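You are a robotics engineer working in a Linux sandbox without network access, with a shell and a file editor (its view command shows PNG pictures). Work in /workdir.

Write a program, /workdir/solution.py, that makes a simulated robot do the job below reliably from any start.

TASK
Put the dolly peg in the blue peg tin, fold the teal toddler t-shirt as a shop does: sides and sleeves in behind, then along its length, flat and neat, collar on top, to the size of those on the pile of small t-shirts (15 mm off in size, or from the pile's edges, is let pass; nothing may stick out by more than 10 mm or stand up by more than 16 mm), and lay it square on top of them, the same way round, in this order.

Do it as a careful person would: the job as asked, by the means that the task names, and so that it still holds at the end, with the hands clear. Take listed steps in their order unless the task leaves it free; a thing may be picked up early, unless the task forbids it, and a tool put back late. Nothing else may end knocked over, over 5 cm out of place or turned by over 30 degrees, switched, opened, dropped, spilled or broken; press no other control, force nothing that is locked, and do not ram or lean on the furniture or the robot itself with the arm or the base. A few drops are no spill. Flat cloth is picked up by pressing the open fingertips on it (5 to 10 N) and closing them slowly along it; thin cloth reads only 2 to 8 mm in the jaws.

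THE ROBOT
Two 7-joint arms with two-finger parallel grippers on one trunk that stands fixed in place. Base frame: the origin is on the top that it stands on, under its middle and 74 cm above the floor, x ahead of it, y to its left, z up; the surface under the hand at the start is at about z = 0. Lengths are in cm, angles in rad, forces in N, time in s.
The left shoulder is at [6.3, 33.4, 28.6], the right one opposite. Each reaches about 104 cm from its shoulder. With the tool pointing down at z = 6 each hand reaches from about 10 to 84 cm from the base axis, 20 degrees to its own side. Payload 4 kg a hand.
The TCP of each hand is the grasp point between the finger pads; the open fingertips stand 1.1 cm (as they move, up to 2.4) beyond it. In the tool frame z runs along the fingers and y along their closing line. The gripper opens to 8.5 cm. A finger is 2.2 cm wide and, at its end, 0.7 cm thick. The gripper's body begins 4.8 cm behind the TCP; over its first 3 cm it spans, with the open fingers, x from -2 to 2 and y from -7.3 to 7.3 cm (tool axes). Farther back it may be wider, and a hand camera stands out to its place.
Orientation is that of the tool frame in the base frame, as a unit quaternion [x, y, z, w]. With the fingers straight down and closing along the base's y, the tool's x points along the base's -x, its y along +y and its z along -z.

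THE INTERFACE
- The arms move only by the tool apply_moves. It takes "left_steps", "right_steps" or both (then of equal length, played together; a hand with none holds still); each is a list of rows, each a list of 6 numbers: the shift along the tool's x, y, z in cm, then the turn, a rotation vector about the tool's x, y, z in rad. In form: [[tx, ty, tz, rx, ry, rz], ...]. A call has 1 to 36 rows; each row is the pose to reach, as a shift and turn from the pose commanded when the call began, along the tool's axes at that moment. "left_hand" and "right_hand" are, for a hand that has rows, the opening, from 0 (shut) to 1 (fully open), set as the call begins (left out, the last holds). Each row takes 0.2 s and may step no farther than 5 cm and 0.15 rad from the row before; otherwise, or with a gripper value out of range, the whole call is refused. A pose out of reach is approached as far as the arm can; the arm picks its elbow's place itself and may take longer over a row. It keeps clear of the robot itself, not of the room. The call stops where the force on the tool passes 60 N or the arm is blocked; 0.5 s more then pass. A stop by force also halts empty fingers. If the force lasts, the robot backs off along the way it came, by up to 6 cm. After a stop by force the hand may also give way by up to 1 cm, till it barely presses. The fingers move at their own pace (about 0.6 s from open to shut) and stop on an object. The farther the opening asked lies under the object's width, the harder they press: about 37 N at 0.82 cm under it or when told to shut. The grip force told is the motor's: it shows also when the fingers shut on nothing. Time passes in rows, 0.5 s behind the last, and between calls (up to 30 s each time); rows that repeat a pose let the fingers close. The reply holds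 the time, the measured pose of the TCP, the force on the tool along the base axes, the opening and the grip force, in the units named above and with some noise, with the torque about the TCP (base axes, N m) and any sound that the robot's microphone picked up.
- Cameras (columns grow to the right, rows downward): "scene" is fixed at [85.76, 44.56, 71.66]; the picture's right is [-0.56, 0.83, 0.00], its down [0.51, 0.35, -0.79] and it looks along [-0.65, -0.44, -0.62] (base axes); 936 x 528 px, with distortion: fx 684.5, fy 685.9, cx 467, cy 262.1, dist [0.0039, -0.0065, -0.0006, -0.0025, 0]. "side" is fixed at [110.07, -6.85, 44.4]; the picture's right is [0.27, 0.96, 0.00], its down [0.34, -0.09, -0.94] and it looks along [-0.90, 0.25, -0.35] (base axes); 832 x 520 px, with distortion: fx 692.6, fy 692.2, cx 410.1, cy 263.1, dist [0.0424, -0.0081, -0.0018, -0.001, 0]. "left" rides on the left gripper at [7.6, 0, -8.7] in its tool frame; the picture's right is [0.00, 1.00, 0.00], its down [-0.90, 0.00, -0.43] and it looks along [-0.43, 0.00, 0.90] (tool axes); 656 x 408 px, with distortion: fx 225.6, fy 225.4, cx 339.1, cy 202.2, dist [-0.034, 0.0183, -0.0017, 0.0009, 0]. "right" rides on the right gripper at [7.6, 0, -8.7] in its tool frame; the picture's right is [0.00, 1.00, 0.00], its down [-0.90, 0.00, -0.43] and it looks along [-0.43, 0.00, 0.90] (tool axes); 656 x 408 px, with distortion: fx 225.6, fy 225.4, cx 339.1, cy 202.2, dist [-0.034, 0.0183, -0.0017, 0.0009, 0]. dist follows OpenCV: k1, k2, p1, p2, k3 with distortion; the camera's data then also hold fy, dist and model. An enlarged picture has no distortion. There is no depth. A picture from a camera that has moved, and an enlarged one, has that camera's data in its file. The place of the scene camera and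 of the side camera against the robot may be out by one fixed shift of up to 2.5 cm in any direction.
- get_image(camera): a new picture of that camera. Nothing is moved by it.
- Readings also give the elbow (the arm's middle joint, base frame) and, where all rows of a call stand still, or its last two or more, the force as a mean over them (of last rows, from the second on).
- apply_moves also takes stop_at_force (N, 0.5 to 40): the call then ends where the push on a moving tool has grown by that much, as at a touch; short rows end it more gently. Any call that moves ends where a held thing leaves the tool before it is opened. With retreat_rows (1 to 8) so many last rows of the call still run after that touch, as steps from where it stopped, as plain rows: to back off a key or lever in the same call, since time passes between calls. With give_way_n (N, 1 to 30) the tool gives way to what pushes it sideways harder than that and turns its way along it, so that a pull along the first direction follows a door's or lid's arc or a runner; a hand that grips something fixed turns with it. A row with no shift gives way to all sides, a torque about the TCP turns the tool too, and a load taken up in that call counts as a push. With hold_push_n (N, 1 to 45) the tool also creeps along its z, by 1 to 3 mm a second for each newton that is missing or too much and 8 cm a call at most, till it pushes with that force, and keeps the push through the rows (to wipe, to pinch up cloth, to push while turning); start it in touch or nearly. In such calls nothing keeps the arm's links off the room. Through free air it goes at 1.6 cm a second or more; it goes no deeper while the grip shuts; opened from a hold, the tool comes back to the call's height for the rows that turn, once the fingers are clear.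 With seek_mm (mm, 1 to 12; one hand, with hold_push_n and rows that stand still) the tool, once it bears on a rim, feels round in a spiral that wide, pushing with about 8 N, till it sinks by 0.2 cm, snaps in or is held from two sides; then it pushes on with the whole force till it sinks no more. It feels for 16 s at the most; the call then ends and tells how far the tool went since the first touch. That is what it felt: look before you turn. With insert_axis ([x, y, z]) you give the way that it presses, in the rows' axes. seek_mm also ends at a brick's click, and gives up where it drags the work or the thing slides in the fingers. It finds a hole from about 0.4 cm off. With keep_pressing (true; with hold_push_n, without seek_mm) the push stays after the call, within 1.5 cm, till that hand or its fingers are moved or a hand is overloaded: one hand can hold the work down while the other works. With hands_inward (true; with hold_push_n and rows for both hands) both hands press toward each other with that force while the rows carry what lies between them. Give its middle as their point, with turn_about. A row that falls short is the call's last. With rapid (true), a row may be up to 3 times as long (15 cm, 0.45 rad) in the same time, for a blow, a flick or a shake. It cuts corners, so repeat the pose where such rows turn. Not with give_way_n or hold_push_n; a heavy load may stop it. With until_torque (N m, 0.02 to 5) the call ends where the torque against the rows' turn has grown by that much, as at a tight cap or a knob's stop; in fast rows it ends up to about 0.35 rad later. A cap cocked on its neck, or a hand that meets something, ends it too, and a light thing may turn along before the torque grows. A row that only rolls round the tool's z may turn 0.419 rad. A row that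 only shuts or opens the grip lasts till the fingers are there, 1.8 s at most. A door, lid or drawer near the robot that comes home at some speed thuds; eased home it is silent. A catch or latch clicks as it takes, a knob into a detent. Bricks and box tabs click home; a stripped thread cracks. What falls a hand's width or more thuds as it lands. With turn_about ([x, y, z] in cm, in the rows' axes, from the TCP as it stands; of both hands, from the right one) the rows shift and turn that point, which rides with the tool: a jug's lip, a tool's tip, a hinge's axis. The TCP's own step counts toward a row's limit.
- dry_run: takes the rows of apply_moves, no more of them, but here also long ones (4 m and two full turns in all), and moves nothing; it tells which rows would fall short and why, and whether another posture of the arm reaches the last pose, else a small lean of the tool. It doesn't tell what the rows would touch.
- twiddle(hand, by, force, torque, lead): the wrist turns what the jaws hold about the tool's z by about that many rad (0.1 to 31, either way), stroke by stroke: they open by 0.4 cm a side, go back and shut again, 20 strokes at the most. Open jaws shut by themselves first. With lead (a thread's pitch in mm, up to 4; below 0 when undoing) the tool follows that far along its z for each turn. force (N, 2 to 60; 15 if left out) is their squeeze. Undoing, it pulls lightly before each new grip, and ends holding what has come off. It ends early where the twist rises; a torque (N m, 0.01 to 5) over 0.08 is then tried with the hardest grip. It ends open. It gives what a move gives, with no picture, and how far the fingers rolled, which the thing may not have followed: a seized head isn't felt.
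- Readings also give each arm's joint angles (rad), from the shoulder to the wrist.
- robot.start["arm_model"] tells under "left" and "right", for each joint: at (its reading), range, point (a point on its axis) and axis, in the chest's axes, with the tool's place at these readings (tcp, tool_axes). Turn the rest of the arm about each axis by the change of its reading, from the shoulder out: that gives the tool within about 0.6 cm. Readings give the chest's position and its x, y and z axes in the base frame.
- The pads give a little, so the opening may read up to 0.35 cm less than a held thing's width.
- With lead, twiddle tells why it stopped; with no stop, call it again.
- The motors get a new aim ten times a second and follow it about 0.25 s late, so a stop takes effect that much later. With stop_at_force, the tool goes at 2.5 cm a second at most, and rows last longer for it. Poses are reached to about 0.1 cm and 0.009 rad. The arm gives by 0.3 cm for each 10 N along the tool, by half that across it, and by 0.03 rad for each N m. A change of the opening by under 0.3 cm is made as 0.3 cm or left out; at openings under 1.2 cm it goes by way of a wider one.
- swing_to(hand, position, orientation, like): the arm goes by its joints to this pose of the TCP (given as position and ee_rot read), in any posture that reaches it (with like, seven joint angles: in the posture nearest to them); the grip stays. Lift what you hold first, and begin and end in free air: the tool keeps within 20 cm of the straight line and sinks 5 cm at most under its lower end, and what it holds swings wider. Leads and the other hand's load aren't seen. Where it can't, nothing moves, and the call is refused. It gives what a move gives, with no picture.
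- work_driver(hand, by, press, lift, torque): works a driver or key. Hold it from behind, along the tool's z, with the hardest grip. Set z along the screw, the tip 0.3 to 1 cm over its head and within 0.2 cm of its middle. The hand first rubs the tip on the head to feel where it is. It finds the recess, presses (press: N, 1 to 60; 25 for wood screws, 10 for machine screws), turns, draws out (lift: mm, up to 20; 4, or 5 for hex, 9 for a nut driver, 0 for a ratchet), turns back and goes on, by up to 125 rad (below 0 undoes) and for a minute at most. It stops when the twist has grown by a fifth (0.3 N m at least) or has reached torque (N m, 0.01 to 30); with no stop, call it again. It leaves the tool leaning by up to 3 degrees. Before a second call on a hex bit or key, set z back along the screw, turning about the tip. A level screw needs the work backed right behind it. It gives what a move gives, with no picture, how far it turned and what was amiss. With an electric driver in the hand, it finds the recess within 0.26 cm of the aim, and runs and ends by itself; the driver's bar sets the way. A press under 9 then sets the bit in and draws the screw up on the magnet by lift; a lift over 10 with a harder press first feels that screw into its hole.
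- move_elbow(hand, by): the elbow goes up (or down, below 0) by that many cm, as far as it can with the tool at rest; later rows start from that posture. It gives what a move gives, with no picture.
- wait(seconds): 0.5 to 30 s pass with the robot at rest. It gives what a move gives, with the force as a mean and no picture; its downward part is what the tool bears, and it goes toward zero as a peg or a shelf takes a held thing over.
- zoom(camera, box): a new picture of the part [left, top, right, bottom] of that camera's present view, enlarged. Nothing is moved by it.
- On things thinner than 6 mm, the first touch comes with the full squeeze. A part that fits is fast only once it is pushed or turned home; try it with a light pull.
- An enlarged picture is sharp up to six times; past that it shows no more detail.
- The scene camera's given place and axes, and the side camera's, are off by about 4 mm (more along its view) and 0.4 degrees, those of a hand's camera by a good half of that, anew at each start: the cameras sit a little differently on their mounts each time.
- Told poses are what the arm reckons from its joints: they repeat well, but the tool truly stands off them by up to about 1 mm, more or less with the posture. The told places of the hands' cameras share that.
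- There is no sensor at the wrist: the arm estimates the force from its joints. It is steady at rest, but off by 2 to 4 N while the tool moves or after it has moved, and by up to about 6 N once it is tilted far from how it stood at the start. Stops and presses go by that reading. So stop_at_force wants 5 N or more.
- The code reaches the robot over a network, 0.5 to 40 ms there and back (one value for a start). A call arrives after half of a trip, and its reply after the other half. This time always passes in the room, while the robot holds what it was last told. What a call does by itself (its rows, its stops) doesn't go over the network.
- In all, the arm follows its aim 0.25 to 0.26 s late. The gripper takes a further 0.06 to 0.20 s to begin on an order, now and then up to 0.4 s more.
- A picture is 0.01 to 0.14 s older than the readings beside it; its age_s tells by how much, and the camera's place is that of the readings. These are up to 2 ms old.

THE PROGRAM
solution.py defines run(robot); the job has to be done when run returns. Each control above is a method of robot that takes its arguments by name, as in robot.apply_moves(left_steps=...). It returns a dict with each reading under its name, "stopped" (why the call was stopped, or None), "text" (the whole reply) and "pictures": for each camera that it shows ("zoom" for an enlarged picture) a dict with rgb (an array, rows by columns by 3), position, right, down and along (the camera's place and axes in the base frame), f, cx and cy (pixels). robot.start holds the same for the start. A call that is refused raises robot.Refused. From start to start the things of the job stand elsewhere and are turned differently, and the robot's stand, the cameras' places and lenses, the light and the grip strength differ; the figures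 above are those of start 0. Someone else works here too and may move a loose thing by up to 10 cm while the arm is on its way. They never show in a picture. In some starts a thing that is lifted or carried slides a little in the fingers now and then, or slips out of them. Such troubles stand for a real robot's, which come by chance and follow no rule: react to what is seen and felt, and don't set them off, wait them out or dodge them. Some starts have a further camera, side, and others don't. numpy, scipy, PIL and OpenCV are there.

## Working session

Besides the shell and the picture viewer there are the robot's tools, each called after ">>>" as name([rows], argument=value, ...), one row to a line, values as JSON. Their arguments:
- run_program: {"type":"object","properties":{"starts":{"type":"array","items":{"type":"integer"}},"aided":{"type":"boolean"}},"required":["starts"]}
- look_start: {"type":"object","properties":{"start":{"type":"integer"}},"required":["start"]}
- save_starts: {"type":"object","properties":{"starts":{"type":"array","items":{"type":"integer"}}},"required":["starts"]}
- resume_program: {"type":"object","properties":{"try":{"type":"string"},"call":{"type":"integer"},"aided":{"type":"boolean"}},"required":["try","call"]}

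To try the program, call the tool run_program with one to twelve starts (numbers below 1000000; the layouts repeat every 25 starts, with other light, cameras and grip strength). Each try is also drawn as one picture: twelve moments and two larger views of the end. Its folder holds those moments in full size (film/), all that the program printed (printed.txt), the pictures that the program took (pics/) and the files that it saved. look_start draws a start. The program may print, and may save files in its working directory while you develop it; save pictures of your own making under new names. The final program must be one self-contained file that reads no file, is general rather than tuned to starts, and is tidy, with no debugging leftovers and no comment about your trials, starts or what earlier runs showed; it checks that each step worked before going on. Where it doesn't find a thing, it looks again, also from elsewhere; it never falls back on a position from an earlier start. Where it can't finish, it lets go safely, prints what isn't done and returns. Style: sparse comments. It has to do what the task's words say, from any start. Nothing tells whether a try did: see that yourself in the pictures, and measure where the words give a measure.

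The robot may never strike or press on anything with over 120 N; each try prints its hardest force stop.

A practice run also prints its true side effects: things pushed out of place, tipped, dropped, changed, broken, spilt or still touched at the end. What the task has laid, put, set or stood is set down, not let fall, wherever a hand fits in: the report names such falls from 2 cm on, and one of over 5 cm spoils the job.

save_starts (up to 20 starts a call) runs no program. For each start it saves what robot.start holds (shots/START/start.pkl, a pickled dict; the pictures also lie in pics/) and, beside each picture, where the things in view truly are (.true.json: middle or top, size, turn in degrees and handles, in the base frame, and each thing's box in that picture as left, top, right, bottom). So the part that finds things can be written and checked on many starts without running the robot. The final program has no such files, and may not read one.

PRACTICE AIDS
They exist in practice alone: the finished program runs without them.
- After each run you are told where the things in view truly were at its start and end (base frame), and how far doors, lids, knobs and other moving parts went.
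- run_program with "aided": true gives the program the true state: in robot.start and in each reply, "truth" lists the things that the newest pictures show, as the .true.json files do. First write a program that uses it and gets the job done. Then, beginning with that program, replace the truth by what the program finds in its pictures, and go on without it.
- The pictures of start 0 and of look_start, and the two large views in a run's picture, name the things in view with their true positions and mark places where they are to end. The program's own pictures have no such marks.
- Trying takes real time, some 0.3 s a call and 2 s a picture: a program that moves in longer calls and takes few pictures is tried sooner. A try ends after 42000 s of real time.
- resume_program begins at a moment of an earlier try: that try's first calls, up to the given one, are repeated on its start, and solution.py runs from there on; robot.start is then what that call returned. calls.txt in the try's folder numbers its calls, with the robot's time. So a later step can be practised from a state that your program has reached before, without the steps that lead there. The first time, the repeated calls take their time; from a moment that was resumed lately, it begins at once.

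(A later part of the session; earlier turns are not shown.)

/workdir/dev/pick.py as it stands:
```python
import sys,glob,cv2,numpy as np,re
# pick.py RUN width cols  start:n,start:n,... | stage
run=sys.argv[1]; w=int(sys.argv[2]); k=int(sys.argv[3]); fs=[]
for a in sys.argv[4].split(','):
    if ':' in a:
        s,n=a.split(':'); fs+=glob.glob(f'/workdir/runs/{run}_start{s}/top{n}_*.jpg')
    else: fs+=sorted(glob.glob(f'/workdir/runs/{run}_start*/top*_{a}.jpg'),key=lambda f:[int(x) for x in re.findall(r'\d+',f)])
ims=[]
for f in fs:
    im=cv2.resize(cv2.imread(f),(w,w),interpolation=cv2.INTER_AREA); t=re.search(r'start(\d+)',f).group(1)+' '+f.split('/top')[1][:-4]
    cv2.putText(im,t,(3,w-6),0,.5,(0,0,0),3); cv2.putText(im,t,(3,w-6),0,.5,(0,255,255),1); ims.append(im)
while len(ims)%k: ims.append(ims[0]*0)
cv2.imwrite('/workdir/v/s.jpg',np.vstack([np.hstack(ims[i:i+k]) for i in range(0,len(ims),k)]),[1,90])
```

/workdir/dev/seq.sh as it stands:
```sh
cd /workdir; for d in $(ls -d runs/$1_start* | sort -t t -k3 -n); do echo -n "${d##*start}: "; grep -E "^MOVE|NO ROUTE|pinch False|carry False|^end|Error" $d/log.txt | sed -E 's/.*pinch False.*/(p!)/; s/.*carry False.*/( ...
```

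```bash
cd /workdir; for r in 042 044; do for d in runs/${r}_start*; do echo "$d: "; grep -A2 -E "SEE [0-9]+ (strip|packet)" $d/log.txt | grep -E "area" | sed -E 's/ +area ([0-9]+) print ([0-9]+) block .* size/ a\1 p\2/' | tr '\n' ';'; echo; done; done | paste - - | cut -c1-250; python3 dev/pick.py 044 360 5 packet
```

```text
runs/042_start600: 	 a648 p0 [17.0, 39.2] ragged 1.2; a631 p0 [16.7, 39.1] ragged 0.3; a307 p0 [17.0, 20.1] ragged 0.5;
runs/042_start601: 	 a652 p0 [17.5, 38.4] ragged 0.6; a344 p0 [18.0, 19.7] ragged 0.4;
runs/042_start603: 	 a656 p0 [17.2, 39.4] ragged 0.5; a333 p0 [18.0, 19.3] ragged 0.3; a645 p0 [16.9, 38.8] ragged 0.9; a323 p0 [17.3, 20.3] ragged 0.1;
runs/042_start604: 	 a649 p0 [17.0, 39.2] ragged 1.0; a337 p0 [17.6, 19.9] ragged 0.3;
runs/042_start605: 	 a680 p0 [17.9, 38.8] ragged 0.2; a350 p0 [18.3, 20.2] ragged 0.1;
runs/042_start607: 	 a673 p0 [17.6, 39.1] ragged 0.4; a350 p0 [18.0, 20.1] ragged 0.2;
runs/042_start609: 	 a684 p0 [18.4, 38.1] ragged 0.8; a328 p0 [18.4, 19.1] ragged 0.5; a662 p0 [17.5, 39.0] ragged 0.5; a334 p0 [18.2, 20.4] ragged 0.4;
runs/042_start610: 	 a673 p0 [17.8, 39.4] ragged 1.1; a330 p0 [17.9, 20.0] ragged 0.2;
runs/042_start611: 	 a653 p0 [17.3, 38.9] ragged 0.7; a335 p0 [17.7, 20.2] ragged 0.2;
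runs/042_start616: 	 a669 p0 [17.7, 38.5] ragged 0.7; a339 p0 [17.9, 19.6] ragged 0.2;
runs/042_start617: 	 a696 p0 [18.2, 39.6] ragged 0.8; a344 p0 [18.6, 21.2] ragged 0.4;
runs/042_start619: 	 a657 p0 [17.2, 39.2] ragged 1.0; a351 p0 [17.6, 20.9] ragged 0.7;
runs/044_start627: 	 a680 p0 [18.0, 38.9] ragged 1.0; a353 p0 [18.5, 20.3] ragged 0.2;
runs/044_start631: 	 a689 p0 [18.4, 38.6] ragged 1.1; a360 p0 [20.2, 19.0] ragged 0.4;
runs/044_start633: 	
runs/044_start637: 	 a678 p0 [18.4, 38.3] ragged 0.4; a348 p0 [19.2, 19.2] ragged 0.2;
runs/044_start638: 	
runs/044_start639: 	 a657 p0 [17.2, 39.2] ragged 0.4; a329 p0 [17.6, 20.2] ragged 0.3;
runs/044_start640: 	
runs/044_start643: 	 a677 p0 [17.7, 39.2] ragged 0.4; a351 p0 [17.9, 20.1] ragged 0.4;
runs/044_start645: 	 a644 p0 [17.3, 38.3] ragged 0.5; a320 p0 [17.7, 19.4] ragged 0.3;
runs/044_start646: 	 a680 p0 [18.2, 38.6] ragged 1.1; a353 p0 [18.9, 20.6] ragged 0.3;
runs/044_start647: 	 a665 p0 [17.6, 38.8] ragged 0.3; a326 p0 [17.5, 19.3] ragged 0.2;
runs/044_start648: 	 a649 p0 [17.0, 38.6] ragged 0.6; a321 p0 [17.6, 19.1] ragged 0.4;
```

View /workdir/v/s.jpg

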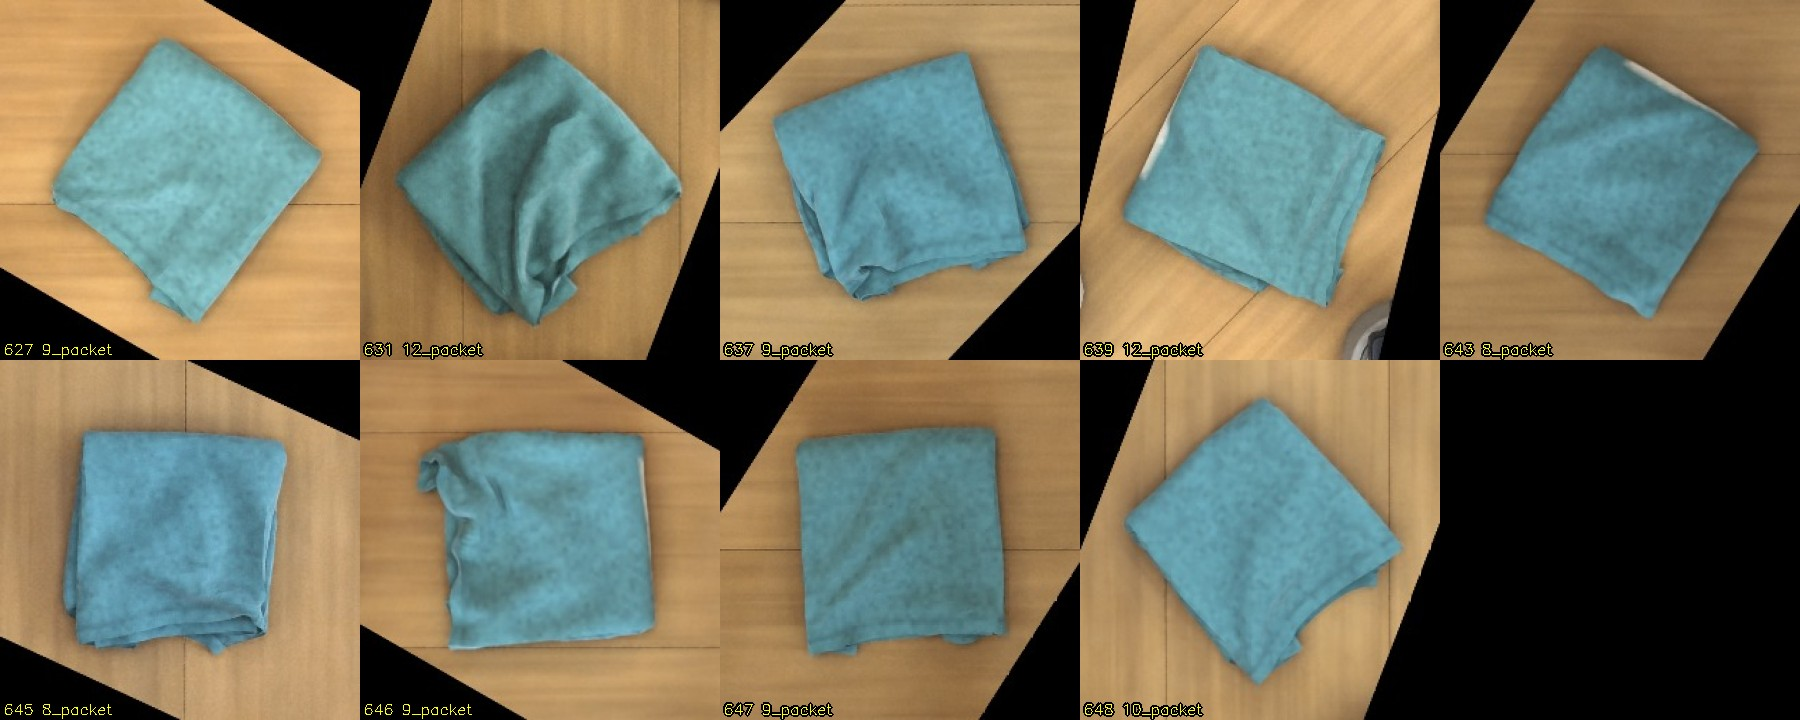

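```bash
cd /workdir; for r in 040 041 042 043 044; do for d in runs/${r}_start*; do [ -f $d/log.txt ] || continue; echo -n "${d#runs/}: "; grep -A3 -E "SEE [0-9]+ (packet|stacked|pressed)" $d/log.txt | grep -E "SEE|area" | sed -E 's/.*SEE [0-9]+ (...).*/\1/; s/ +area ([0-9]+) print ([0-9]+) block .* size \[(.*), (.*)\] ragged (.*)/\3x\4 r\5;/' | tr '\n' ' '; echo; done; done | cut -c1-260
```

```text
040_start592: sta 15.8x25.7 r4.6; 
041_start592: sta 16.6x18.9 r1.1; sta 16.4x19.5 r0.7; sta 16.5x19.6 r0.7; pre 16.7x20.1 r0.5; 
042_start600: pac 17.0x20.1 r0.5; sta 17.1x18.8 r0.6; sta 17.2x18.9 r0.4; sta 17.1x18.9 r0.4; pre 17.4x19.2 r0.3; pre 17.3x19.3 r0.4; 
042_start601: pac 18.0x19.7 r0.4; sta 18.0x19.1 r0.8; sta 18.1x19.4 r0.7; sta 18.2x19.3 r0.7; pre 18.5x19.4 r0.6; pre 18.4x19.4 r0.6; 
042_start603: pac 18.0x19.3 r0.3; sta 18.0x19.3 r1.3; sta 18.4x19.5 r1.0; sta 18.6x19.5 r1.1; sta 18.6x19.4 r1.1; sta 18.6x19.3 r1.0; pre 18.6x20.0 r1.1; pac 17.3x20.3 r0.1; sta 17.8x19.9 r0.9; sta 18.0x19.9 r0.9; pre 18.2x20.5 r0.9; pre 18.1x20.6 r1.0; 
042_start604: pac 17.6x19.9 r0.3; sta 16.6x19.6 r0.9; sta 16.9x20.1 r0.4; sta 16.9x20.1 r0.3; pre 17.1x20.5 r0.2; pre 17.1x20.4 r0.2; 
042_start605: pac 18.3x20.2 r0.1; sta 17.1x18.4 r0.7; sta 17.1x19.1 r0.5; sta 17.2x19.1 r0.5; sta 17.2x19.2 r0.4; sta 17.2x19.3 r0.4; pre 17.5x19.4 r0.2; 
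042_start607: pac 18.0x20.1 r0.2; sta 17.2x18.7 r0.9; sta 17.2x19.0 r0.9; pre 17.4x19.0 r0.9; pre 17.3x19.0 r0.9; 
042_start609: pac 18.4x19.1 r0.5; pac 18.2x20.4 r0.4; sta 17.6x19.1 r0.8; sta 17.6x19.3 r0.7; sta 17.6x19.4 r0.7; sta 17.6x19.4 r0.7; sta 17.6x19.5 r0.7; pre 18.1x20.0 r0.5; 
042_start610: pac 17.9x20.0 r0.2; sta 17.8x19.8 r0.4; sta 17.8x20.4 r0.7; sta 17.7x20.5 r0.8; pre 18.1x20.9 r0.6; sta 18.0x20.8 r0.7; sta 18.0x20.9 r0.7; pre 18.1x20.9 r0.7; pre 18.2x20.9 r0.7; 
042_start611: pac 17.7x20.2 r0.2; sta 18.6x18.7 r0.7; sta 18.6x19.3 r0.8; sta 18.6x19.6 r0.8; sta 18.6x19.7 r0.9; sta 18.7x20.2 r0.8; pre 18.7x20.9 r0.8; pre 18.7x20.9 r0.9; 
042_start616: pac 17.9x19.6 r0.2; sta 17.5x19.1 r0.6; sta 17.7x19.5 r0.6; sta 17.9x19.6 r0.5; pre 17.9x19.8 r0.6; pre 17.9x19.7 r0.5; 
042_start617: pac 18.6x21.2 r0.4; sta 18.2x19.8 r0.6; sta 18.5x20.1 r0.4; sta 18.6x20.0 r0.4; sta 18.5x20.0 r0.4; sta 18.6x20.1 r0.3; pre 18.7x20.1 r0.3; pre 18.7x20.2 r0.3; 
042_start619: pac 17.6x20.9 r0.7; sta 17.6x19.2 r0.8; sta 17.8x19.2 r0.7; sta 17.8x19.2 r0.8; sta 17.8x19.1 r0.8; sta 17.7x19.2 r0.8; pre 17.6x20.1 r0.9; pac 17.8x20.9 r0.3; sta 17.7x18.9 r0.7; sta 18.0x18.9 r0.8; pre 17.9x19.1 r0.8; 
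043_start610: 
044_start627: pac 18.5x20.3 r0.2; sta 18.4x19.9 r0.9; pre 18.6x20.4 r1.0; 
044_start631: pac 20.2x19.0 r0.4; 
044_start633: 
044_start637: pac 19.2x19.2 r0.2; 
044_start638: 
044_start639: pac 17.6x20.2 r0.3; sta 18.1x18.9 r0.5; sta 18.5x18.9 r0.6; sta 18.7x18.8 r0.6; pre 18.7x19.4 r0.6; pre 18.7x19.5 r0.6; 
044_start640: 
044_start643: pac 17.9x20.1 r0.4; sta 17.8x18.9 r0.6; sta 18.4x19.4 r0.7; sta 18.5x19.5 r0.8; sta 18.8x19.7 r0.9; pre 18.6x20.2 r0.8; 
044_start645: pac 17.7x19.4 r0.3; sta 17.1x19.9 r0.8; sta 17.6x20.4 r0.5; sta 17.5x20.3 r0.4; sta 17.5x20.3 r0.6; sta 17.6x20.3 r0.6; sta 17.5x20.4 r0.6; sta 17.6x20.3 r0.7; pre 17.8x21.0 r0.3; pre 17.9x21.1 r0.2; 
044_start646: pac 18.9x20.6 r0.3; sta 19.0x19.5 r0.8; sta 19.1x19.4 r0.8; pre 19.2x20.1 r0.8; 
044_start647: pac 17.5x19.3 r0.2; sta 17.4x19.8 r0.8; sta 17.7x20.0 r0.6; pre 17.6x20.4 r0.7; 
044_start648: pac 17.6x19.1 r0.4; 
```

```bash
cd /workdir; for s in 627 646; do echo "== $s"; awk '/SEE 9 packet/{f=1} f' runs/044_start$s/log.txt | grep -vE "joints|^ +tee" | sed -E 's/ \| l .*//' | cut -c1-200 | head -42; done
```

```text
== 627
[ 4148r 338.0s] SEE 9 packet 
        area 353 print 0 block [35.3, 16.7] 142.2 size [18.5, 20.3] ragged 0.2
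        slack 1.29 flaws [0.6, 0.8, 18.5] offset 57.1 askew 56.8
pile [21.4, -17.67] -0.8 [17.3, 19.1] true [21.6, -17.6, 3.0] -91.0 [18.0, 19.9, 2.0]
   plan stacked 4 routes cost 1.2  cpu 73
MOVE stacked
        widths [0.84, 0.87] [11.3, 11.2]
[ 4273r 352.4s]  pinch True {'right': [37.48, 6.38, 0.05, 4.05, 0.08, 0.1], 'left': [45.83, 17.12, 0.05, 4.05, -0.07, -0.09]} 
[ 4464r 357.4s]  carry True {'right': [16.17, -24.4, 5.8, 4.68, -0.43, 0.05], 'left': [16.37, -10.8, 5.8, 4.64, -0.05, -0.09]} 
   -> stacked angle -1 place [21.4, -17.7] took 411r {'red': ([21.6, -17.6], -91.0), 'peg': ([59.0, -24.9], -72.0)}
[ 4583r 366.6s] SEE 10 stacked 
        area 336 print 64 block [21.9, -17.8] -1.7 size [18.4, 19.9] ragged 0.9
        corners vs pile [[0.1, 0.5], [0.5, 0.3], [0.2, 0.5], [-0.2, 0.8]]
        slack 1.3 flaws [1.2, 1.2, 18.9] offset 0.8 askew 0.6
        thickness 3.5 median 2.5
   pat True 8 7.3
        thickness 3.0 median 2.0
   pat True 8 7.0
        thickness 2.7 median 1.9
   pat True 8 6.8
        thickness 2.6 median 2.0
[ 5344r 454.4s] SEE 11 pressed 
        area 349 print 68 block [21.8, -17.6] -2.1 size [18.6, 20.4] ragged 1.0
        corners vs pile [[-0.2, 0.7], [0.5, 0.3], [0.1, -0.0], [-0.6, 0.4]]
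        slack 1.3 flaws [1.3, 1.3, 18.4] offset 0.7 askew 0.6
        tin crowding [40.8, 13.2] 2.1
   plan kite 32 routes cost 0.8 best: total 0 own 0 later 0 cpu 89
MOVE kite
        widths [0.42] [9.6]
[ 5510r 467.6s]  pinch True {'left': [13.77, -9.72, 4.15, 2.12, 0.01, -0.01]} 
[ 5721r 478.7s]  carry True {'left': [60.42, 14.21, 0.9, 0.33, -0.0, 0.0]} 
   -> kite angle 19 place [40.6, 7.3] took 400r {'peg': ([59.0, -24.9], -72.0)}
[ 5756r 487.5s] SEE 12 kite 
        area 393 print 63 block [48.7, 9.8] 7.2 size [14.3, 28.4] ragged 3.8
        lie [48.3, -3.1] 115 crease -107.0 -0.9 misfit 2.72
        slack 1.3 flaws [8.4, 7.7, 10.4] offset 32.0 askew 29.3
        tin crowding [40.8, 13.2] 2.1
   swing left [46.0, 51.0, 26.0, 3.6, 0.0, 0.0] True
   swing right [46.0, -51.0, 26.0, 2.7, 0.0, 0.0] True
end 5767
== 646
[ 3809r 349.0s] SEE 9 packet 
        area 353 print 0 block [38.5, 16.2] 92.3 size [18.9, 20.6] ragged 0.3
        slack 1.29 flaws [1.0, 1.2, 18.2] offset 64.6 askew 64.1
pile [24.92, -25.32] -11.1 [17.2, 18.9] true [24.7, -25.3, 3.0] -101.0 [18.0, 19.9, 2.0]
   plan stacked 2 routes cost 1.1  cpu 70
MOVE stacked
        widths [0.92, 0.82] [11.7, 12.8]
[ 4009r 363.4s]  pinch True {'right': [32.08, 7.24, 0.05, 3.18, 0.13, 0.01], 'left': [45.66, 8.07, 0.05, 3.18, -0.11, -0.0]} 
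[ 4266r 369.5s]  carry True {'right': [18.63, -31.02, 5.8, 4.48, -0.38, 0.13], 'left': [21.26, -17.67, 5.8, 4.5, 0.04, -0.06]} 
   -> stacked angle -11 place [24.9, -25.3] took 521r {'red': ([24.7, -25.3], -101.0), 'peg': ([53.4, -24.9], -126.0)}
[ 4353r 377.6s] SEE 10 stacked 
        area 342 print 58 block [25.6, -25.4] -10.2 size [19.0, 19.5] ragged 0.8
        corners vs pile [[-0.8, 0.3], [0.3, 0.6], [0.6, 1.0], [-0.5, 0.7]]
        slack 1.3 flaws [1.2, 1.3, 19.3] offset 1.0 askew 0.8
   slide {'left': [29.1, -19.89, 5.16, 4.53, -0.03, -0.16], 'right': [26.97, -31.7, 5.18, 1.39, -0.07, -0.17]}
        F [[0.0, 0.8, -0.2], [1.0, -0.2, 2.6]] [24.7, -25.3, 3.0]
        F [[0.3, 0.4, -0.4], [4.3, 1.1, 0.7]] [24.7, -25.3, 3.0]
[ 4447r 393.1s] SEE 11 stacked 
        area 343 print 57 block [25.4, -25.3] -10.2 size [19.1, 19.4] ragged 0.8
        corners vs pile [[-0.8, 0.1], [0.4, 0.4], [0.7, 0.9], [-0.5, 0.6]]
        slack 1.3 flaws [1.2, 1.4, 19.4] offset 0.9 askew 0.6
        thickness 3.3 median 2.0
   pat True 8 7.0
        thickness 2.8 median 1.9
        elbow left 3.6 0.6 z 7.3 miss 0.17 None
   pat True 8 6.8
        thickness 2.6 median 1.8
   pat True 8 6.7
        thickness 2.7 median 1.8
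[ 5174r 491.6s] SEE 12 pressed 
        area 354 print 61 block [25.2, -25.4] -10.3 size [19.2, 20.1] ragged 0.8
        corners vs pile [[-0.8, 0.2], [0.6, 0.5], [0.9, 0.4], [-0.5, 0.1]]
        slack 1.3 flaws [1.4, 1.6, 18.7] offset 0.9 askew 0.4
        tin crowding [39.8, 6.8] 8.4
   plan kite 26 routes cost 1.4 best: total 0 own 0 later 0 cpu 86
MOVE kite
        widths [0.27] [3.0]
[ 5241r 504.3s]  pinch True {'left': [33.13, -29.75, 4.15, 2.87, 0.05, -0.01]} 
[ 5460r 515.4s]  carry True {'left': [42.31, -22.37, 0.9, 1.57, -0.0, -0.0]} 
   -> kite angle 270 place [42.3, -1.4] took 325r {'peg': ([53.4, -24.9], -126.0), 'red': ([24.7, -25.3], -101.0)}
[ 5510r 523.4s] SEE 13 kite 
        area 511 print 54 block [42.6, -4.7] 264.2 size [13.7, 37.5] ragged 4.9
```

```bash
cd /workdir; for s in 633 638 640; do echo "== $s"; grep -E "^MOVE|SEE|NO ROUTE|False|CANNOT|corners miss|elbow|out of reach|short|widths|lie " runs/044_start$s/log.txt | sed -E 's/ \| l .*//' | cut -c1-170 ; done | head -190
```

```text
== 633
[  119r  67.5s] SEE 1 heap 
        lie [5.9, -7.2] -42 crease -3.3 -0.1 misfit 3.36
[  195r 114.9s] SEE 2 heap 
        lie [30.7, -9.7] 223 crease -179.8 0.0 misfit 3.70
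MOVE kite
        widths [0.35] [2.5]
[  618r 147.7s] SEE 3 kite 
        lie [17.4, 11.0] 310 crease -90.0 1.5 misfit 2.33
MOVE hung
        widths [0.4, 0.33] [3.1, 9.0]
[ 1109r 178.1s] SEE 4 hung 
        lie [29.1, 4.2] 86 crease -51.4 7.6 misfit 0.82
        corners miss [[3.7, 0.3], [9.9, 2.2]] cover [[-3.2, -17.2], [9.4, -2.5]] creased True
MOVE cuffs
        widths [0.35, 0.4] [6.8, 4.6]
[ 1681r 211.2s] SEE 5 cuffs 
        lie [31.7, 7.6] 296 crease 91.9 8.5 misfit 0.19
        corners miss [[0.3, 0.7], [0.9, 0.7]] cover [[-18.5, -2.0], [-18.3, -0.8]] creased True
MOVE open
        widths [0.24, 0.24] [7.0, 5.8]
        elbow left 2.7 0.4 z 19.6 miss 0.1 None
        elbow right 4.5 0.5 z 19.6 miss 0.18 None
[ 2344r 267.2s] SEE 6 open 
        lie [30.8, 14.8] 210 crease -171.3 16.0 misfit 0.55
        corners miss [[3.9, 3.9], [1.2, 3.1]] cover [[0.5, 3.3], [-26.7, -35.7]] creased True
MOVE open
   CANNOT right hand would fall short: row 16 (row 16: the arm would meet the robot's body; short by 2.5 cm and 0.017 rad; no clear posture reaches the last pose from her
   CANNOT right hand would fall short: row 16 (row 16: the arm would meet the robot's body; short by 2.5 cm and 0.017 rad; no clear posture reaches the last pose from her
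   CANNOT right hand would fall short: row 16 (row 16: the arm would meet the robot's body; short by 2.3 cm and 0.017 rad; no clear posture reaches the last pose from her
   CANNOT right hand would fall short: row 16 (row 16: the arm would meet the robot's body; short by 1.1 cm and 0.0 rad; no clear posture reaches the last pose from here;
   CANNOT right hand would fall short: row 16 (row 16: the arm would meet the robot's body; short by 1.4 cm and 0.0 rad; no clear posture reaches the last pose from here;
   CANNOT right hand would fall short: row 16 (row 16: the arm would meet the robot's body; short by 0.6 cm and 0.0 rad; no clear posture reaches the last pose from here;
   CANNOT right hand would fall short: row 16 (row 16: the arm would meet the robot's body; short by 1.0 cm and 0.0 rad; no clear posture reaches the last pose from here;
   CANNOT right hand would fall short: row 16 (row 16: the arm would meet the robot's body; short by 1.4 cm and 0.0 rad; no clear posture reaches the last pose from here;
   CANNOT right hand would fall short: row 16 (row 16: the arm would meet the robot's body; short by 0.6 cm and 0.0 rad; no clear posture reaches the last pose from here;
   CANNOT right hand would fall short: row 16 (row 16: the arm would meet the robot's body; short by 1.3 cm and 0.0 rad; no clear posture reaches the last pose from here;
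   CANNOT right hand would fall short: row 16 (row 16: the arm would meet the robot's body; short by 1.7 cm and 0.0 rad; no clear posture reaches the last pose from here;
   CANNOT right hand would fall short: row 16 (row 16: the arm would meet the robot's body; short by 0.8 cm and 0.0 rad; no clear posture reaches the last pose from here;
   NO ROUTE (refused)
MOVE kite
        widths [0.35] [-0.7]
        elbow left 2.6 0.6 z 14.5 miss 0.07 None
[ 2935r 324.4s] SEE 7 kite 
        lie [34.6, -2.2] 145 crease -117.3 -1.3 misfit 1.72
MOVE hung
        widths [0.35, 0.33] [7.4, 1.2]
[ 3549r 356.7s] SEE 8 hung 
        lie [30.0, 6.6] 295 crease 92.3 8.0 misfit 0.18
        corners miss [[0.4, 0.5], [0.5, 0.3]] cover [[-17.6, -2.6], [-17.4, -1.1]] creased True
MOVE open
        elbow right 2.8 0.4 z 24.4 miss 0.13 None
        widths [0.24, 0.24] [4.5, 7.4]
[ 4009r 396.1s] SEE 9 open 
        lie [30.5, 13.6] 210 crease 135.8 17.6 misfit 0.54
        corners miss [[0.4, 3.9], [1.1, 1.8]] cover [[-21.0, -0.3], [-36.0, -29.5]] creased True
MOVE side
        widths [0.24, 0.29] [4.0, 6.3]
[ 4482r 444.8s] SEE 10 side 
        lie [28.1, 17.3] 317 crease 178.5 8.4 misfit 0.21
MOVE strip
        widths [0.0, 0.2] [5.4, 6.7]
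        widths [0.0, 0.2] [3.7, 2.1]
[ 4657r 458.9s]  pinch False {'left': [6.69, 18.48, 0.05, 4.84, -0.32, 0.28], 'right': [19.89, -3.52, 0.05, 2.11, -0.0, 0.0]} STOP 
[ 4720r 467.1s] SEE 11 side 
        lie [25.2, 17.3] 321 crease 178.4 8.3 misfit 0.28
MOVE strip
        widths [0.0, 0.2] [9.5, 3.0]
        widths [0.0, 0.2] [16.7, 3.0]
[ 4854r 479.7s]  pinch False {'left': [4.25, 17.34, 0.05, 4.83, -0.41, 0.31], 'right': [19.13, -4.09, 0.05, 2.19, -0.01, 0.01]} 
[ 5006r 488.4s] SEE 12 side 
        lie [23.5, 17.0] 322 crease 178.3 8.4 misfit 0.33
   NO ROUTE strip 0.6 L:own17 key 8 of 9 [[8.5, 24.4, 4.8, 2.2, -0.8, -0.1], [32.9, 11.6, 4.8, 2.3, -0.4, -0.4]]
        corners miss [[3.7, 8.9], [0.6, 2.5]] cover [[-0.2, 8.6], [-17.7, -16.3]] creased True
MOVE open
        widths [0.11, 0.15] [11.4, 3.2]
[ 5495r 515.4s]  carry False {'left': [24.27, 33.92, 0.9, 0.71, -0.19, -0.2], 'right': [0.88, 19.32, 0.9, 3.82, 0.08, -0.03]} 
[ 5589r 529.9s] SEE 13 side 
        lie [19.4, 12.1] 302 crease 180.0 -0.0 misfit 2.42
MOVE kite
        widths [0.35] [2.8]
[ 5914r 564.8s] SEE 14 kite 
        lie [18.2, -16.7] 111 crease 176.4 -0.5 misfit 2.25
== 638
[  125r  69.5s] SEE 1 heap 
        lie [8.0, 10.8] -11 crease -27.1 -2.8 misfit 3.26
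MOVE kite
        widths [0.43] [4.8]
        elbow left 3.7 0.5 z 12.2 miss 0.14 None
[  591r 106.2s] SEE 2 kite 
        lie [37.7, 7.4] 202 crease -5.6 1.1 misfit 2.46
MOVE hung
        widths [0.43, 0.41] [5.8, 1.5]
[ 1058r 138.4s] SEE 3 hung 
        lie [38.9, 2.3] 193 crease -39.7 5.5 misfit 0.50
        corners miss [[4.1, 0.2], [3.8, 3.7]] cover [[-6.0, -11.7], [2.0, -1.6]] creased True
MOVE cuffs
        widths [0.32, 0.35] [2.2, 5.6]
[ 1625r 175.3s] SEE 4 cuffs 
        lie [32.0, 0.4] 63 crease 84.5 11.6 misfit 0.93
        corners miss [[2.6, 8.5], [1.2, 1.6]] cover [[-24.3, -6.1], [-23.6, -0.4]] creased True
MOVE open
        widths [0.27, 0.27] [8.4, 1.7]
[ 2305r 230.5s] SEE 5 open 
        lie [30.0, 0.4] 298 crease -172.5 14.8 misfit 0.54
        corners miss [[3.8, 4.9], [0.4, 4.4]] cover [[0.7, 4.6], [-24.9, -32.8]] creased True
MOVE open
        widths [0.24, 0.32] [6.4, 11.7]
[ 2760r 259.1s] SEE 6 open 
        lie [27.6, -11.7] 316 crease 89.7 11.5 misfit 0.72
        corners miss [[1.5, 1.0], [1.5, 4.7]] cover [[-23.6, -2.7], [-23.6, -2.4]] creased True
   NO ROUTE open 1.3 R:body16 key 1 of 15 [[24.2, 8.9, 0.0, 0.7, -0.1, -0.1], [6.4, -6.9, 0.0, 1.4, -0.6, -0.3]]
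MOVE cuffs
        widths [0.41, 0.49] [4.5, 16.7]
[ 3364r 300.8s] SEE 7 cuffs 
        lie [38.3, -2.4] 59 crease 88.1 8.9 misfit 0.58
        corners miss [[0.3, 0.6], [0.1, 3.8]] cover [[-19.0, -0.3], [-19.2, -1.7]] creased True
MOVE open
        widths [0.27, 0.24] [4.5, 5.4]
[ 3961r 341.9s] SEE 8 open 
        lie [29.1, 3.7] 298 crease -173.4 16.5 misfit 0.42
        corners miss [[0.1, 4.2], [0.4, 3.6]] cover [[0.2, 3.6], [-28.7, -35.5]] creased True
MOVE open
        widths [0.24, 0.27] [10.1, 6.1]
[ 4299r 372.8s] SEE 9 open 
        lie [28.0, -10.5] 315 crease 80.4 16.3 misfit 0.60
        corners miss [[1.0, 0.5], [0.7, 3.4]] cover [[-34.7, -15.7], [-31.7, -5.1]] creased True
   NO ROUTE open 1.7 R:body16 key 1 of 15 [[23.9, 10.2, 0.0, 0.7, -0.1, -0.1], [6.5, -6.2, 0.0, 1.4, -0.6, -0.3]]
MOVE cuffs
        widths [0.35, 0.49] [4.3, 13.2]
[ 4821r 421.8s] SEE 10 cuffs 
        lie [37.7, -2.3] 63 crease 87.3 9.0 misfit 0.34
        corners miss [[0.3, 0.9], [0.2, 2.9]] cover [[-19.2, -0.3], [-19.3, -1.9]] creased True
MOVE open
        widths [0.24, 0.24] [5.8, 4.4]
        elbow left 3.5 0.4 z 31.6 miss 0.14 None
[ 5190r 462.3s] SEE 11 open 
        lie [30.3, -2.6] 296 crease -173.0 15.8 misfit 0.26
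        corners miss [[3.6, 4.7], [0.3, 2.5]] cover [[0.3, 4.0], [-27.2, -34.5]] creased True
MOVE open
        widths [0.24, 0.35] [8.9, 14.3]
[ 5507r 491.7s] SEE 12 open 
        lie [29.0, -10.3] 319 crease 0.0 50.0 misfit 0.24
        corners miss [[0.4, 0.7], [0.5, 2.4]] cover [[-30.0, -30.0], [-30.0, -30.0]] creased False
MOVE side
        widths [0.32, 0.24] [5.0, 4.0]
[ 5881r 535.9s] SEE 13 side 
        lie [29.3, -11.5] 196 crease -177.0 9.2 misfit 0.22
== 640
[  122r  68.0s] SEE 1 heap 
        lie [2.2, 4.0] 198 crease 52.7 2.2 misfit 3.41
[  208r 122.3s] SEE 2 heap 
        lie [2.7, 5.4] 193 crease 51.2 2.7 misfit 3.42
MOVE kite
        widths [0.47] [2.1]
[  688r 157.7s] SEE 3 kite 
        lie [19.8, 8.6] 75 crease 162.6 0.4 misfit 1.80
MOVE hung
        widths [0.4, 0.43] [0.7, 2.8]
[ 1268r 193.7s] SEE 4 hung 
        lie [34.1, 2.8] 76 crease -45.1 7.0 misfit 0.77
        corners miss [[3.7, 0.5], [6.3, 3.8]] cover [[-5.7, -14.8], [5.9, -0.9]] creased True
MOVE cuffs
        widths [0.25, 0.12] [0.5, 2.0]
[ 1696r 223.2s]  carry False {'right': [23.06, -11.0, 0.9, 3.31, -0.0, -0.0], 'left': [55.89, 5.75, 0.9, 4.58, -0.0, 0.0]} 
[ 1762r 231.4s] SEE 5 hung 
        lie [36.4, 8.5] 299 crease 87.5 11.8 misfit 0.54
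        corners miss [[2.0, 4.8], [1.2, 0.6]] cover [[-24.4, -4.7], [-24.2, -1.5]] creased True
MOVE open
        widths [0.0, 0.0] [-0.6, -0.2]
        widths [0.28, 0.0] [8.0, -0.2]
[ 1944r 265.9s]  pinch False {'left': [37.37, 29.68, 0.05, 0.48, -0.02, -0.01], 'right': [17.58, 18.76, 0.05, 3.62, 0.02, 0.01]} 
[ 2038r 276.6s] SEE 6 hung 
        lie [36.0, 10.0] 300 crease 89.5 10.7 misfit 0.62
        corners miss [[1.8, 5.3], [1.0, 1.2]] cover [[-22.2, -1.6], [-22.1, -0.8]] creased True
MOVE open
        widths [0.28, 0.19] [3.4, 4.2]
[ 2468r 314.5s] SEE 7 open 
        lie [35.4, 12.9] 33 crease 15.1 18.8 misfit 0.45
        corners miss [[0.8, 4.3], [0.8, 4.5]] cover [[-36.8, -34.5], [-18.7, 4.2]] creased True
MOVE open
        widths [0.25, 0.19] [5.7, 3.2]
[ 2990r 346.7s] SEE 8 open 
        lie [35.0, 16.4] 29 crease 174.6 20.1 misfit 0.30
        corners miss [[0.4, 3.9], [1.0, 0.6]] cover [[-14.7, 3.5], [-41.3, -30.0]] creased True
MOVE side
        widths [0.25, 0.15] [6.2, -0.3]
[ 3744r 397.3s] SEE 9 side 
        lie [39.9, 14.8] 187 crease -3.2 9.8 misfit 0.28
   NO ROUTE strip 1.0 cross key 0 of 9 [[34.4, -6.9, 8.0, 0.4, 0.1, 0.0], [57.6, 3.0, 8.0, 6.6, 0.1, -0.0]]
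```

```bash
cd /workdir; python3 dev/pick.py 044 300 6 633:5,633:6,633:9,633:10,633:11,633:12,638:4,638:5,638:6,638:7,638:8,638:9,640:3,640:4,640:5,640:6,640:8,640:9
```

```text
(no output)
```

View /workdir/v/s.jpg

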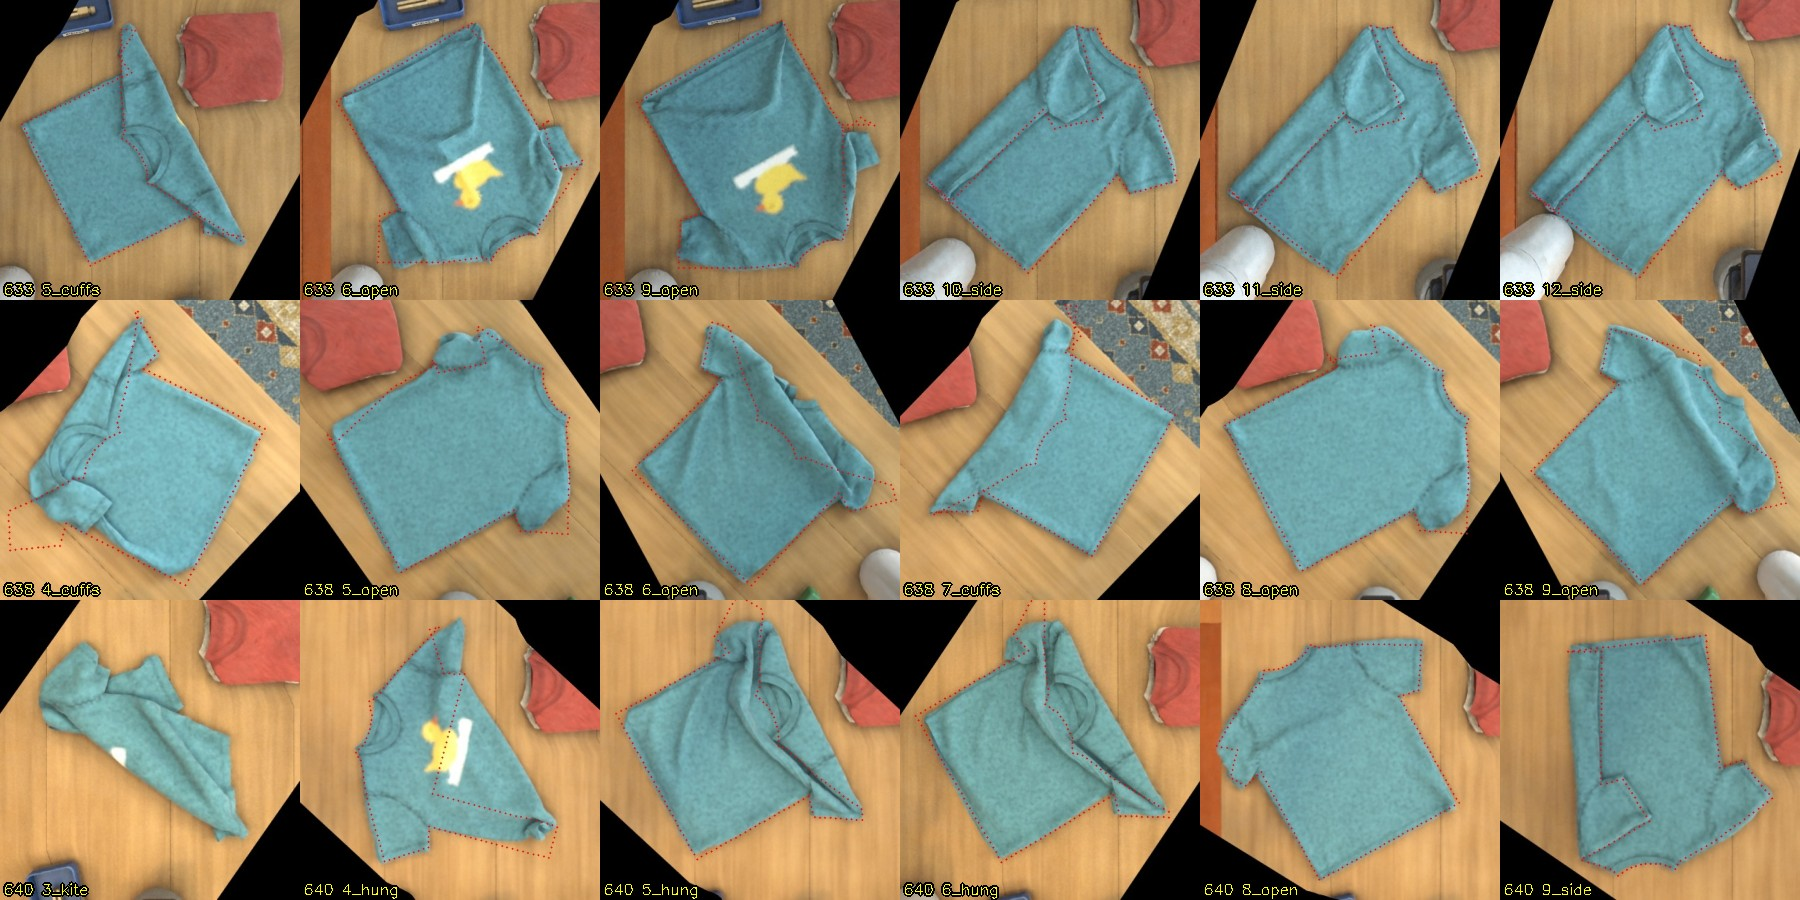

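```bash
cd /workdir; grep -A6 -E "pinch False" runs/044_start633/log.txt | cut -c1-330 | head -30; echo; grep -E "^tin|tin crowding|tin down|tin gripped|  tin " runs/044_start631/log.txt | cut -c1-200; grep -oE "'peg': \([^)]*\)" runs/044_start631/log.txt | uniq; tail -5 runs/044_start631/printed.txt; ls runs/044_start631; grep -E "NO ROUTE|False" runs/044_start640/log.txt | cut -c1-200
```

```text
[ 4657r 458.9s]  pinch False {'left': [6.69, 18.48, 0.05, 4.84, -0.32, 0.28], 'right': [19.89, -3.52, 0.05, 2.11, -0.0, 0.0]} STOP  | l [7.3, 17.8, 2.8] w0.0 g23.6 F[1.6, -1.4, 3.7] | r [20.1, -3.4, 2.7] w0.2 g29.1 F[1.4, -1.4, 2.1]
        tee [[2.2,18.4,0.4],[13.3,32.4,2.0],[32.7,7.2,1.1],[21.8,-5.4,0.4]] neck [39.6,5.8,0.2] top 3.4 open 0.75
        stopped in row 1 (left hand): the held thing left the tool; the commanded pose is now the measured one
        joints [[1.025, 0.649, -0.145, 2.464, -0.213, 0.438, -2.649], [1.848, 0.845, 1.073, 2.276, -1.178, 0.791, -0.963]]
   -> side angle 316 place [25.5, 15.6] took 231r {'red': ([49.2, -8.3], 4.0)}
[ 4720r 467.1s] SEE 11 side  | l [46.0, 51.0, 28.3] w2.99 g0.0 F[0.9, -0.8, -0.6] | r [23.4, 10.2, 48.4] w8.51 g0.1 F[-0.2, 1.0, -0.8]
        tee [[2.3,18.3,0.3],[13.3,32.4,2.1],[32.7,7.2,1.1],[21.2,-5.8,0.1]] neck [39.6,5.8,0.2] top 3.3 open 0.75
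--
[ 4854r 479.7s]  pinch False {'left': [4.25, 17.34, 0.05, 4.83, -0.41, 0.31], 'right': [19.13, -4.09, 0.05, 2.19, -0.01, 0.01]}  | l [5.0, 16.7, 2.8] w0.0 g21.8 F[-2.3, -2.9, 16.7] | r [19.3, -4.0, 2.7] w0.2 g29.0 F[0.1, -0.2, 3.0]
        tee [[0.1,17.9,0.4],[11.4,32.0,1.9],[31.1,7.2,1.1],[20.7,-6.2,0.5]] neck [38.1,5.9,0.2] top 3.3 open 0.76
        joints [[1.089, 0.696, -0.086, 2.41, -0.387, 0.532, -2.464], [1.833, 0.801, 1.019, 2.307, -1.176, 0.731, -0.883]]
   -> side angle 316 place [23.1, 15.5] took 193r {'red': ([49.2, -8.3], 4.0)}
[ 5006r 488.4s] SEE 12 side  | l [46.1, 51.0, 28.3] w2.99 g0.0 F[0.2, -1.0, 0.1] | r [21.3, 10.1, 48.4] w8.51 g0.1 F[-1.2, -0.9, -1.5]
        tee [[0.1,17.8,0.2],[11.4,32.0,2.0],[31.1,7.2,1.1],[21.4,-6.2,0.1]] neck [38.1,5.9,0.2] top 3.3 open 0.75
        area 914 print 0 block [21.5, 13.8] 315.3 size [23.8, 39.1] ragged 3.6

tin [44.8, 23.48] 135.7 [8.2, 15.1] true [44.7, 23.6, 1.8] -44.0 [15.0, 8.0, 3.5]
tin [44.8, 23.48] 135.7 [8.2, 15.1] true [44.7, 23.6, 1.8] -44.0 [15.0, 8.0, 3.5]
        tin crowding [31.2, 16.2] 302.7
tin [44.82, 23.47] 135.7 [8.2, 15.2] true [44.7, 23.6, 1.8] -44.0 [15.0, 8.0, 3.5]
        tin 302.1 4752 ((0,), 41.6, [63.07, 23.14, 2.6, 1.61, 0.0, 0.0], 2.6)
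[  145r  84.9s] tin gripped  | l [47.4, 26.2, 4.4] w0.29 g29.0 F[0.6, 0.4, 0.7] | r [46.1, -51.0, 28.3] w8.52 g0.0 F[0.9, 0.8, 0.1]
[  153r  88.7s] tin down {'name': 'blue peg tin', 'centre': [59.3, 23.2, 1.8], 'size': [15.0, 8.0, 3.5], 'yaw': -88.0, 'tilt': 0, 'foot_top_z': [0.0, 3.5]}  | l [63.1, 23.2, 4.3] w0.29 g29.3 F[-0.9, 0
tin [59.46, 23.12] 92.3 [8.2, 15.1] true [59.3, 23.2, 1.8] -88.0 [15.0, 8.0, 3.5]
        tin 31.7 3710 ((0,), 40.2, [63.07, 23.14, 2.6, 1.61, 0.0, 0.0], 2.6)
tin [59.45, 23.14] 92.5 [8.2, 15.1] true [59.3, 23.2, 1.8] -88.0 [15.0, 8.0, 3.5]
        tin 2401.0 46 ((0,), 151.3, [50.17, 27.11, 2.6, 2.29, 0.0, 0.0], 8.9)
[ 5854r 609.2s] tin gripped  | l [63.3, 23.4, 4.3] w0.29 g28.8 F[1.3, 2.1, 1.3] | r [46.0, -51.0, 28.4] w8.52 g0.1 F[0.1, 0.0, 0.4]
[ 5903r 614.1s] tin down {'name': 'blue peg tin', 'centre': [47.3, 24.7, 1.9], 'size': [15.0, 8.0, 3.5], 'yaw': -49.0, 'tilt': 2, 'foot_top_z': [0.1, 3.8]} STOP  | l [50.3, 27.2, 4.4] w0.32 g29.1 F[1.
tin [47.5, 24.65] 130.9 [8.3, 15.3] true [47.4, 24.8, 2.0] -49.0 [15.0, 8.0, 3.5]
        tin 90.3 213 ((0,), 113.0, [48.7, 27.75, 2.6, 2.32, 0.0, 0.0], 8.9)
'peg': ([59.3, 23.2], -88.0)
Not finished (dev limit): the t-shirt is not neatly folded on the pile.
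calls.txt
film
film.png
log.txt
pics
printed.txt
solution.py
top10_side.jpg
top11_strip.jpg
top12_packet.jpg
top13_kite.jpg
top14_kite.jpg
top1_heap.jpg
top2_heap.jpg
top3_kite.jpg
top4_hung.jpg
top5_cuffs.jpg
top6_open.jpg
top7_open.jpg
top8_open.jpg
top9_open.jpg
view1.pkl
view10.pkl
view11.pkl
view12.pkl
view13.pkl
view14.pkl
view2.pkl
view3.pkl
view4.pkl
view5.pkl
view6.pkl
view7.pkl
view8.pkl
view9.pkl
[ 1696r 223.2s]  carry False {'right': [23.06, -11.0, 0.9, 3.31, -0.0, -0.0], 'left': [55.89, 5.75, 0.9, 4.58, -0.0, 0.0]}  | l [56.0, 5.9, 3.5] w0.03 g29.6 F[0.9, 0.7, -0.1] | r [23.0, -10.7, 3.6] w0
[ 1944r 265.9s]  pinch False {'left': [37.37, 29.68, 0.05, 0.48, -0.02, -0.01], 'right': [17.58, 18.76, 0.05, 3.62, 0.02, 0.01]}  | l [37.5, 29.8, 2.7] w0.28 g29.7 F[0.7, -3.6, 8.0] | r [17.5, 19.1, 2
   NO ROUTE strip 1.0 cross key 0 of 9 [[34.4, -6.9, 8.0, 0.4, 0.1, 0.0], [57.6, 3.0, 8.0, 6.6, 0.1, -0.0]]
   NO ROUTE strip 4.2 cross key 0 of 9 [[49.2, 25.4, 8.0, 3.1, 0.0, -0.0], [22.6, 27.8, 8.0, 3.1, -0.1, 0.0]]
[ 5489r 542.4s]  carry False {'left': [57.85, 5.88, 0.9, 4.17, -0.0, 0.0], 'right': [19.83, -11.24, 0.9, 2.32, -0.01, -0.01]}  | l [57.8, 6.0, 3.3] w0.0 g24.2 F[2.7, 0.6, -1.8] | r [19.9, -11.2, 3.4] 
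```

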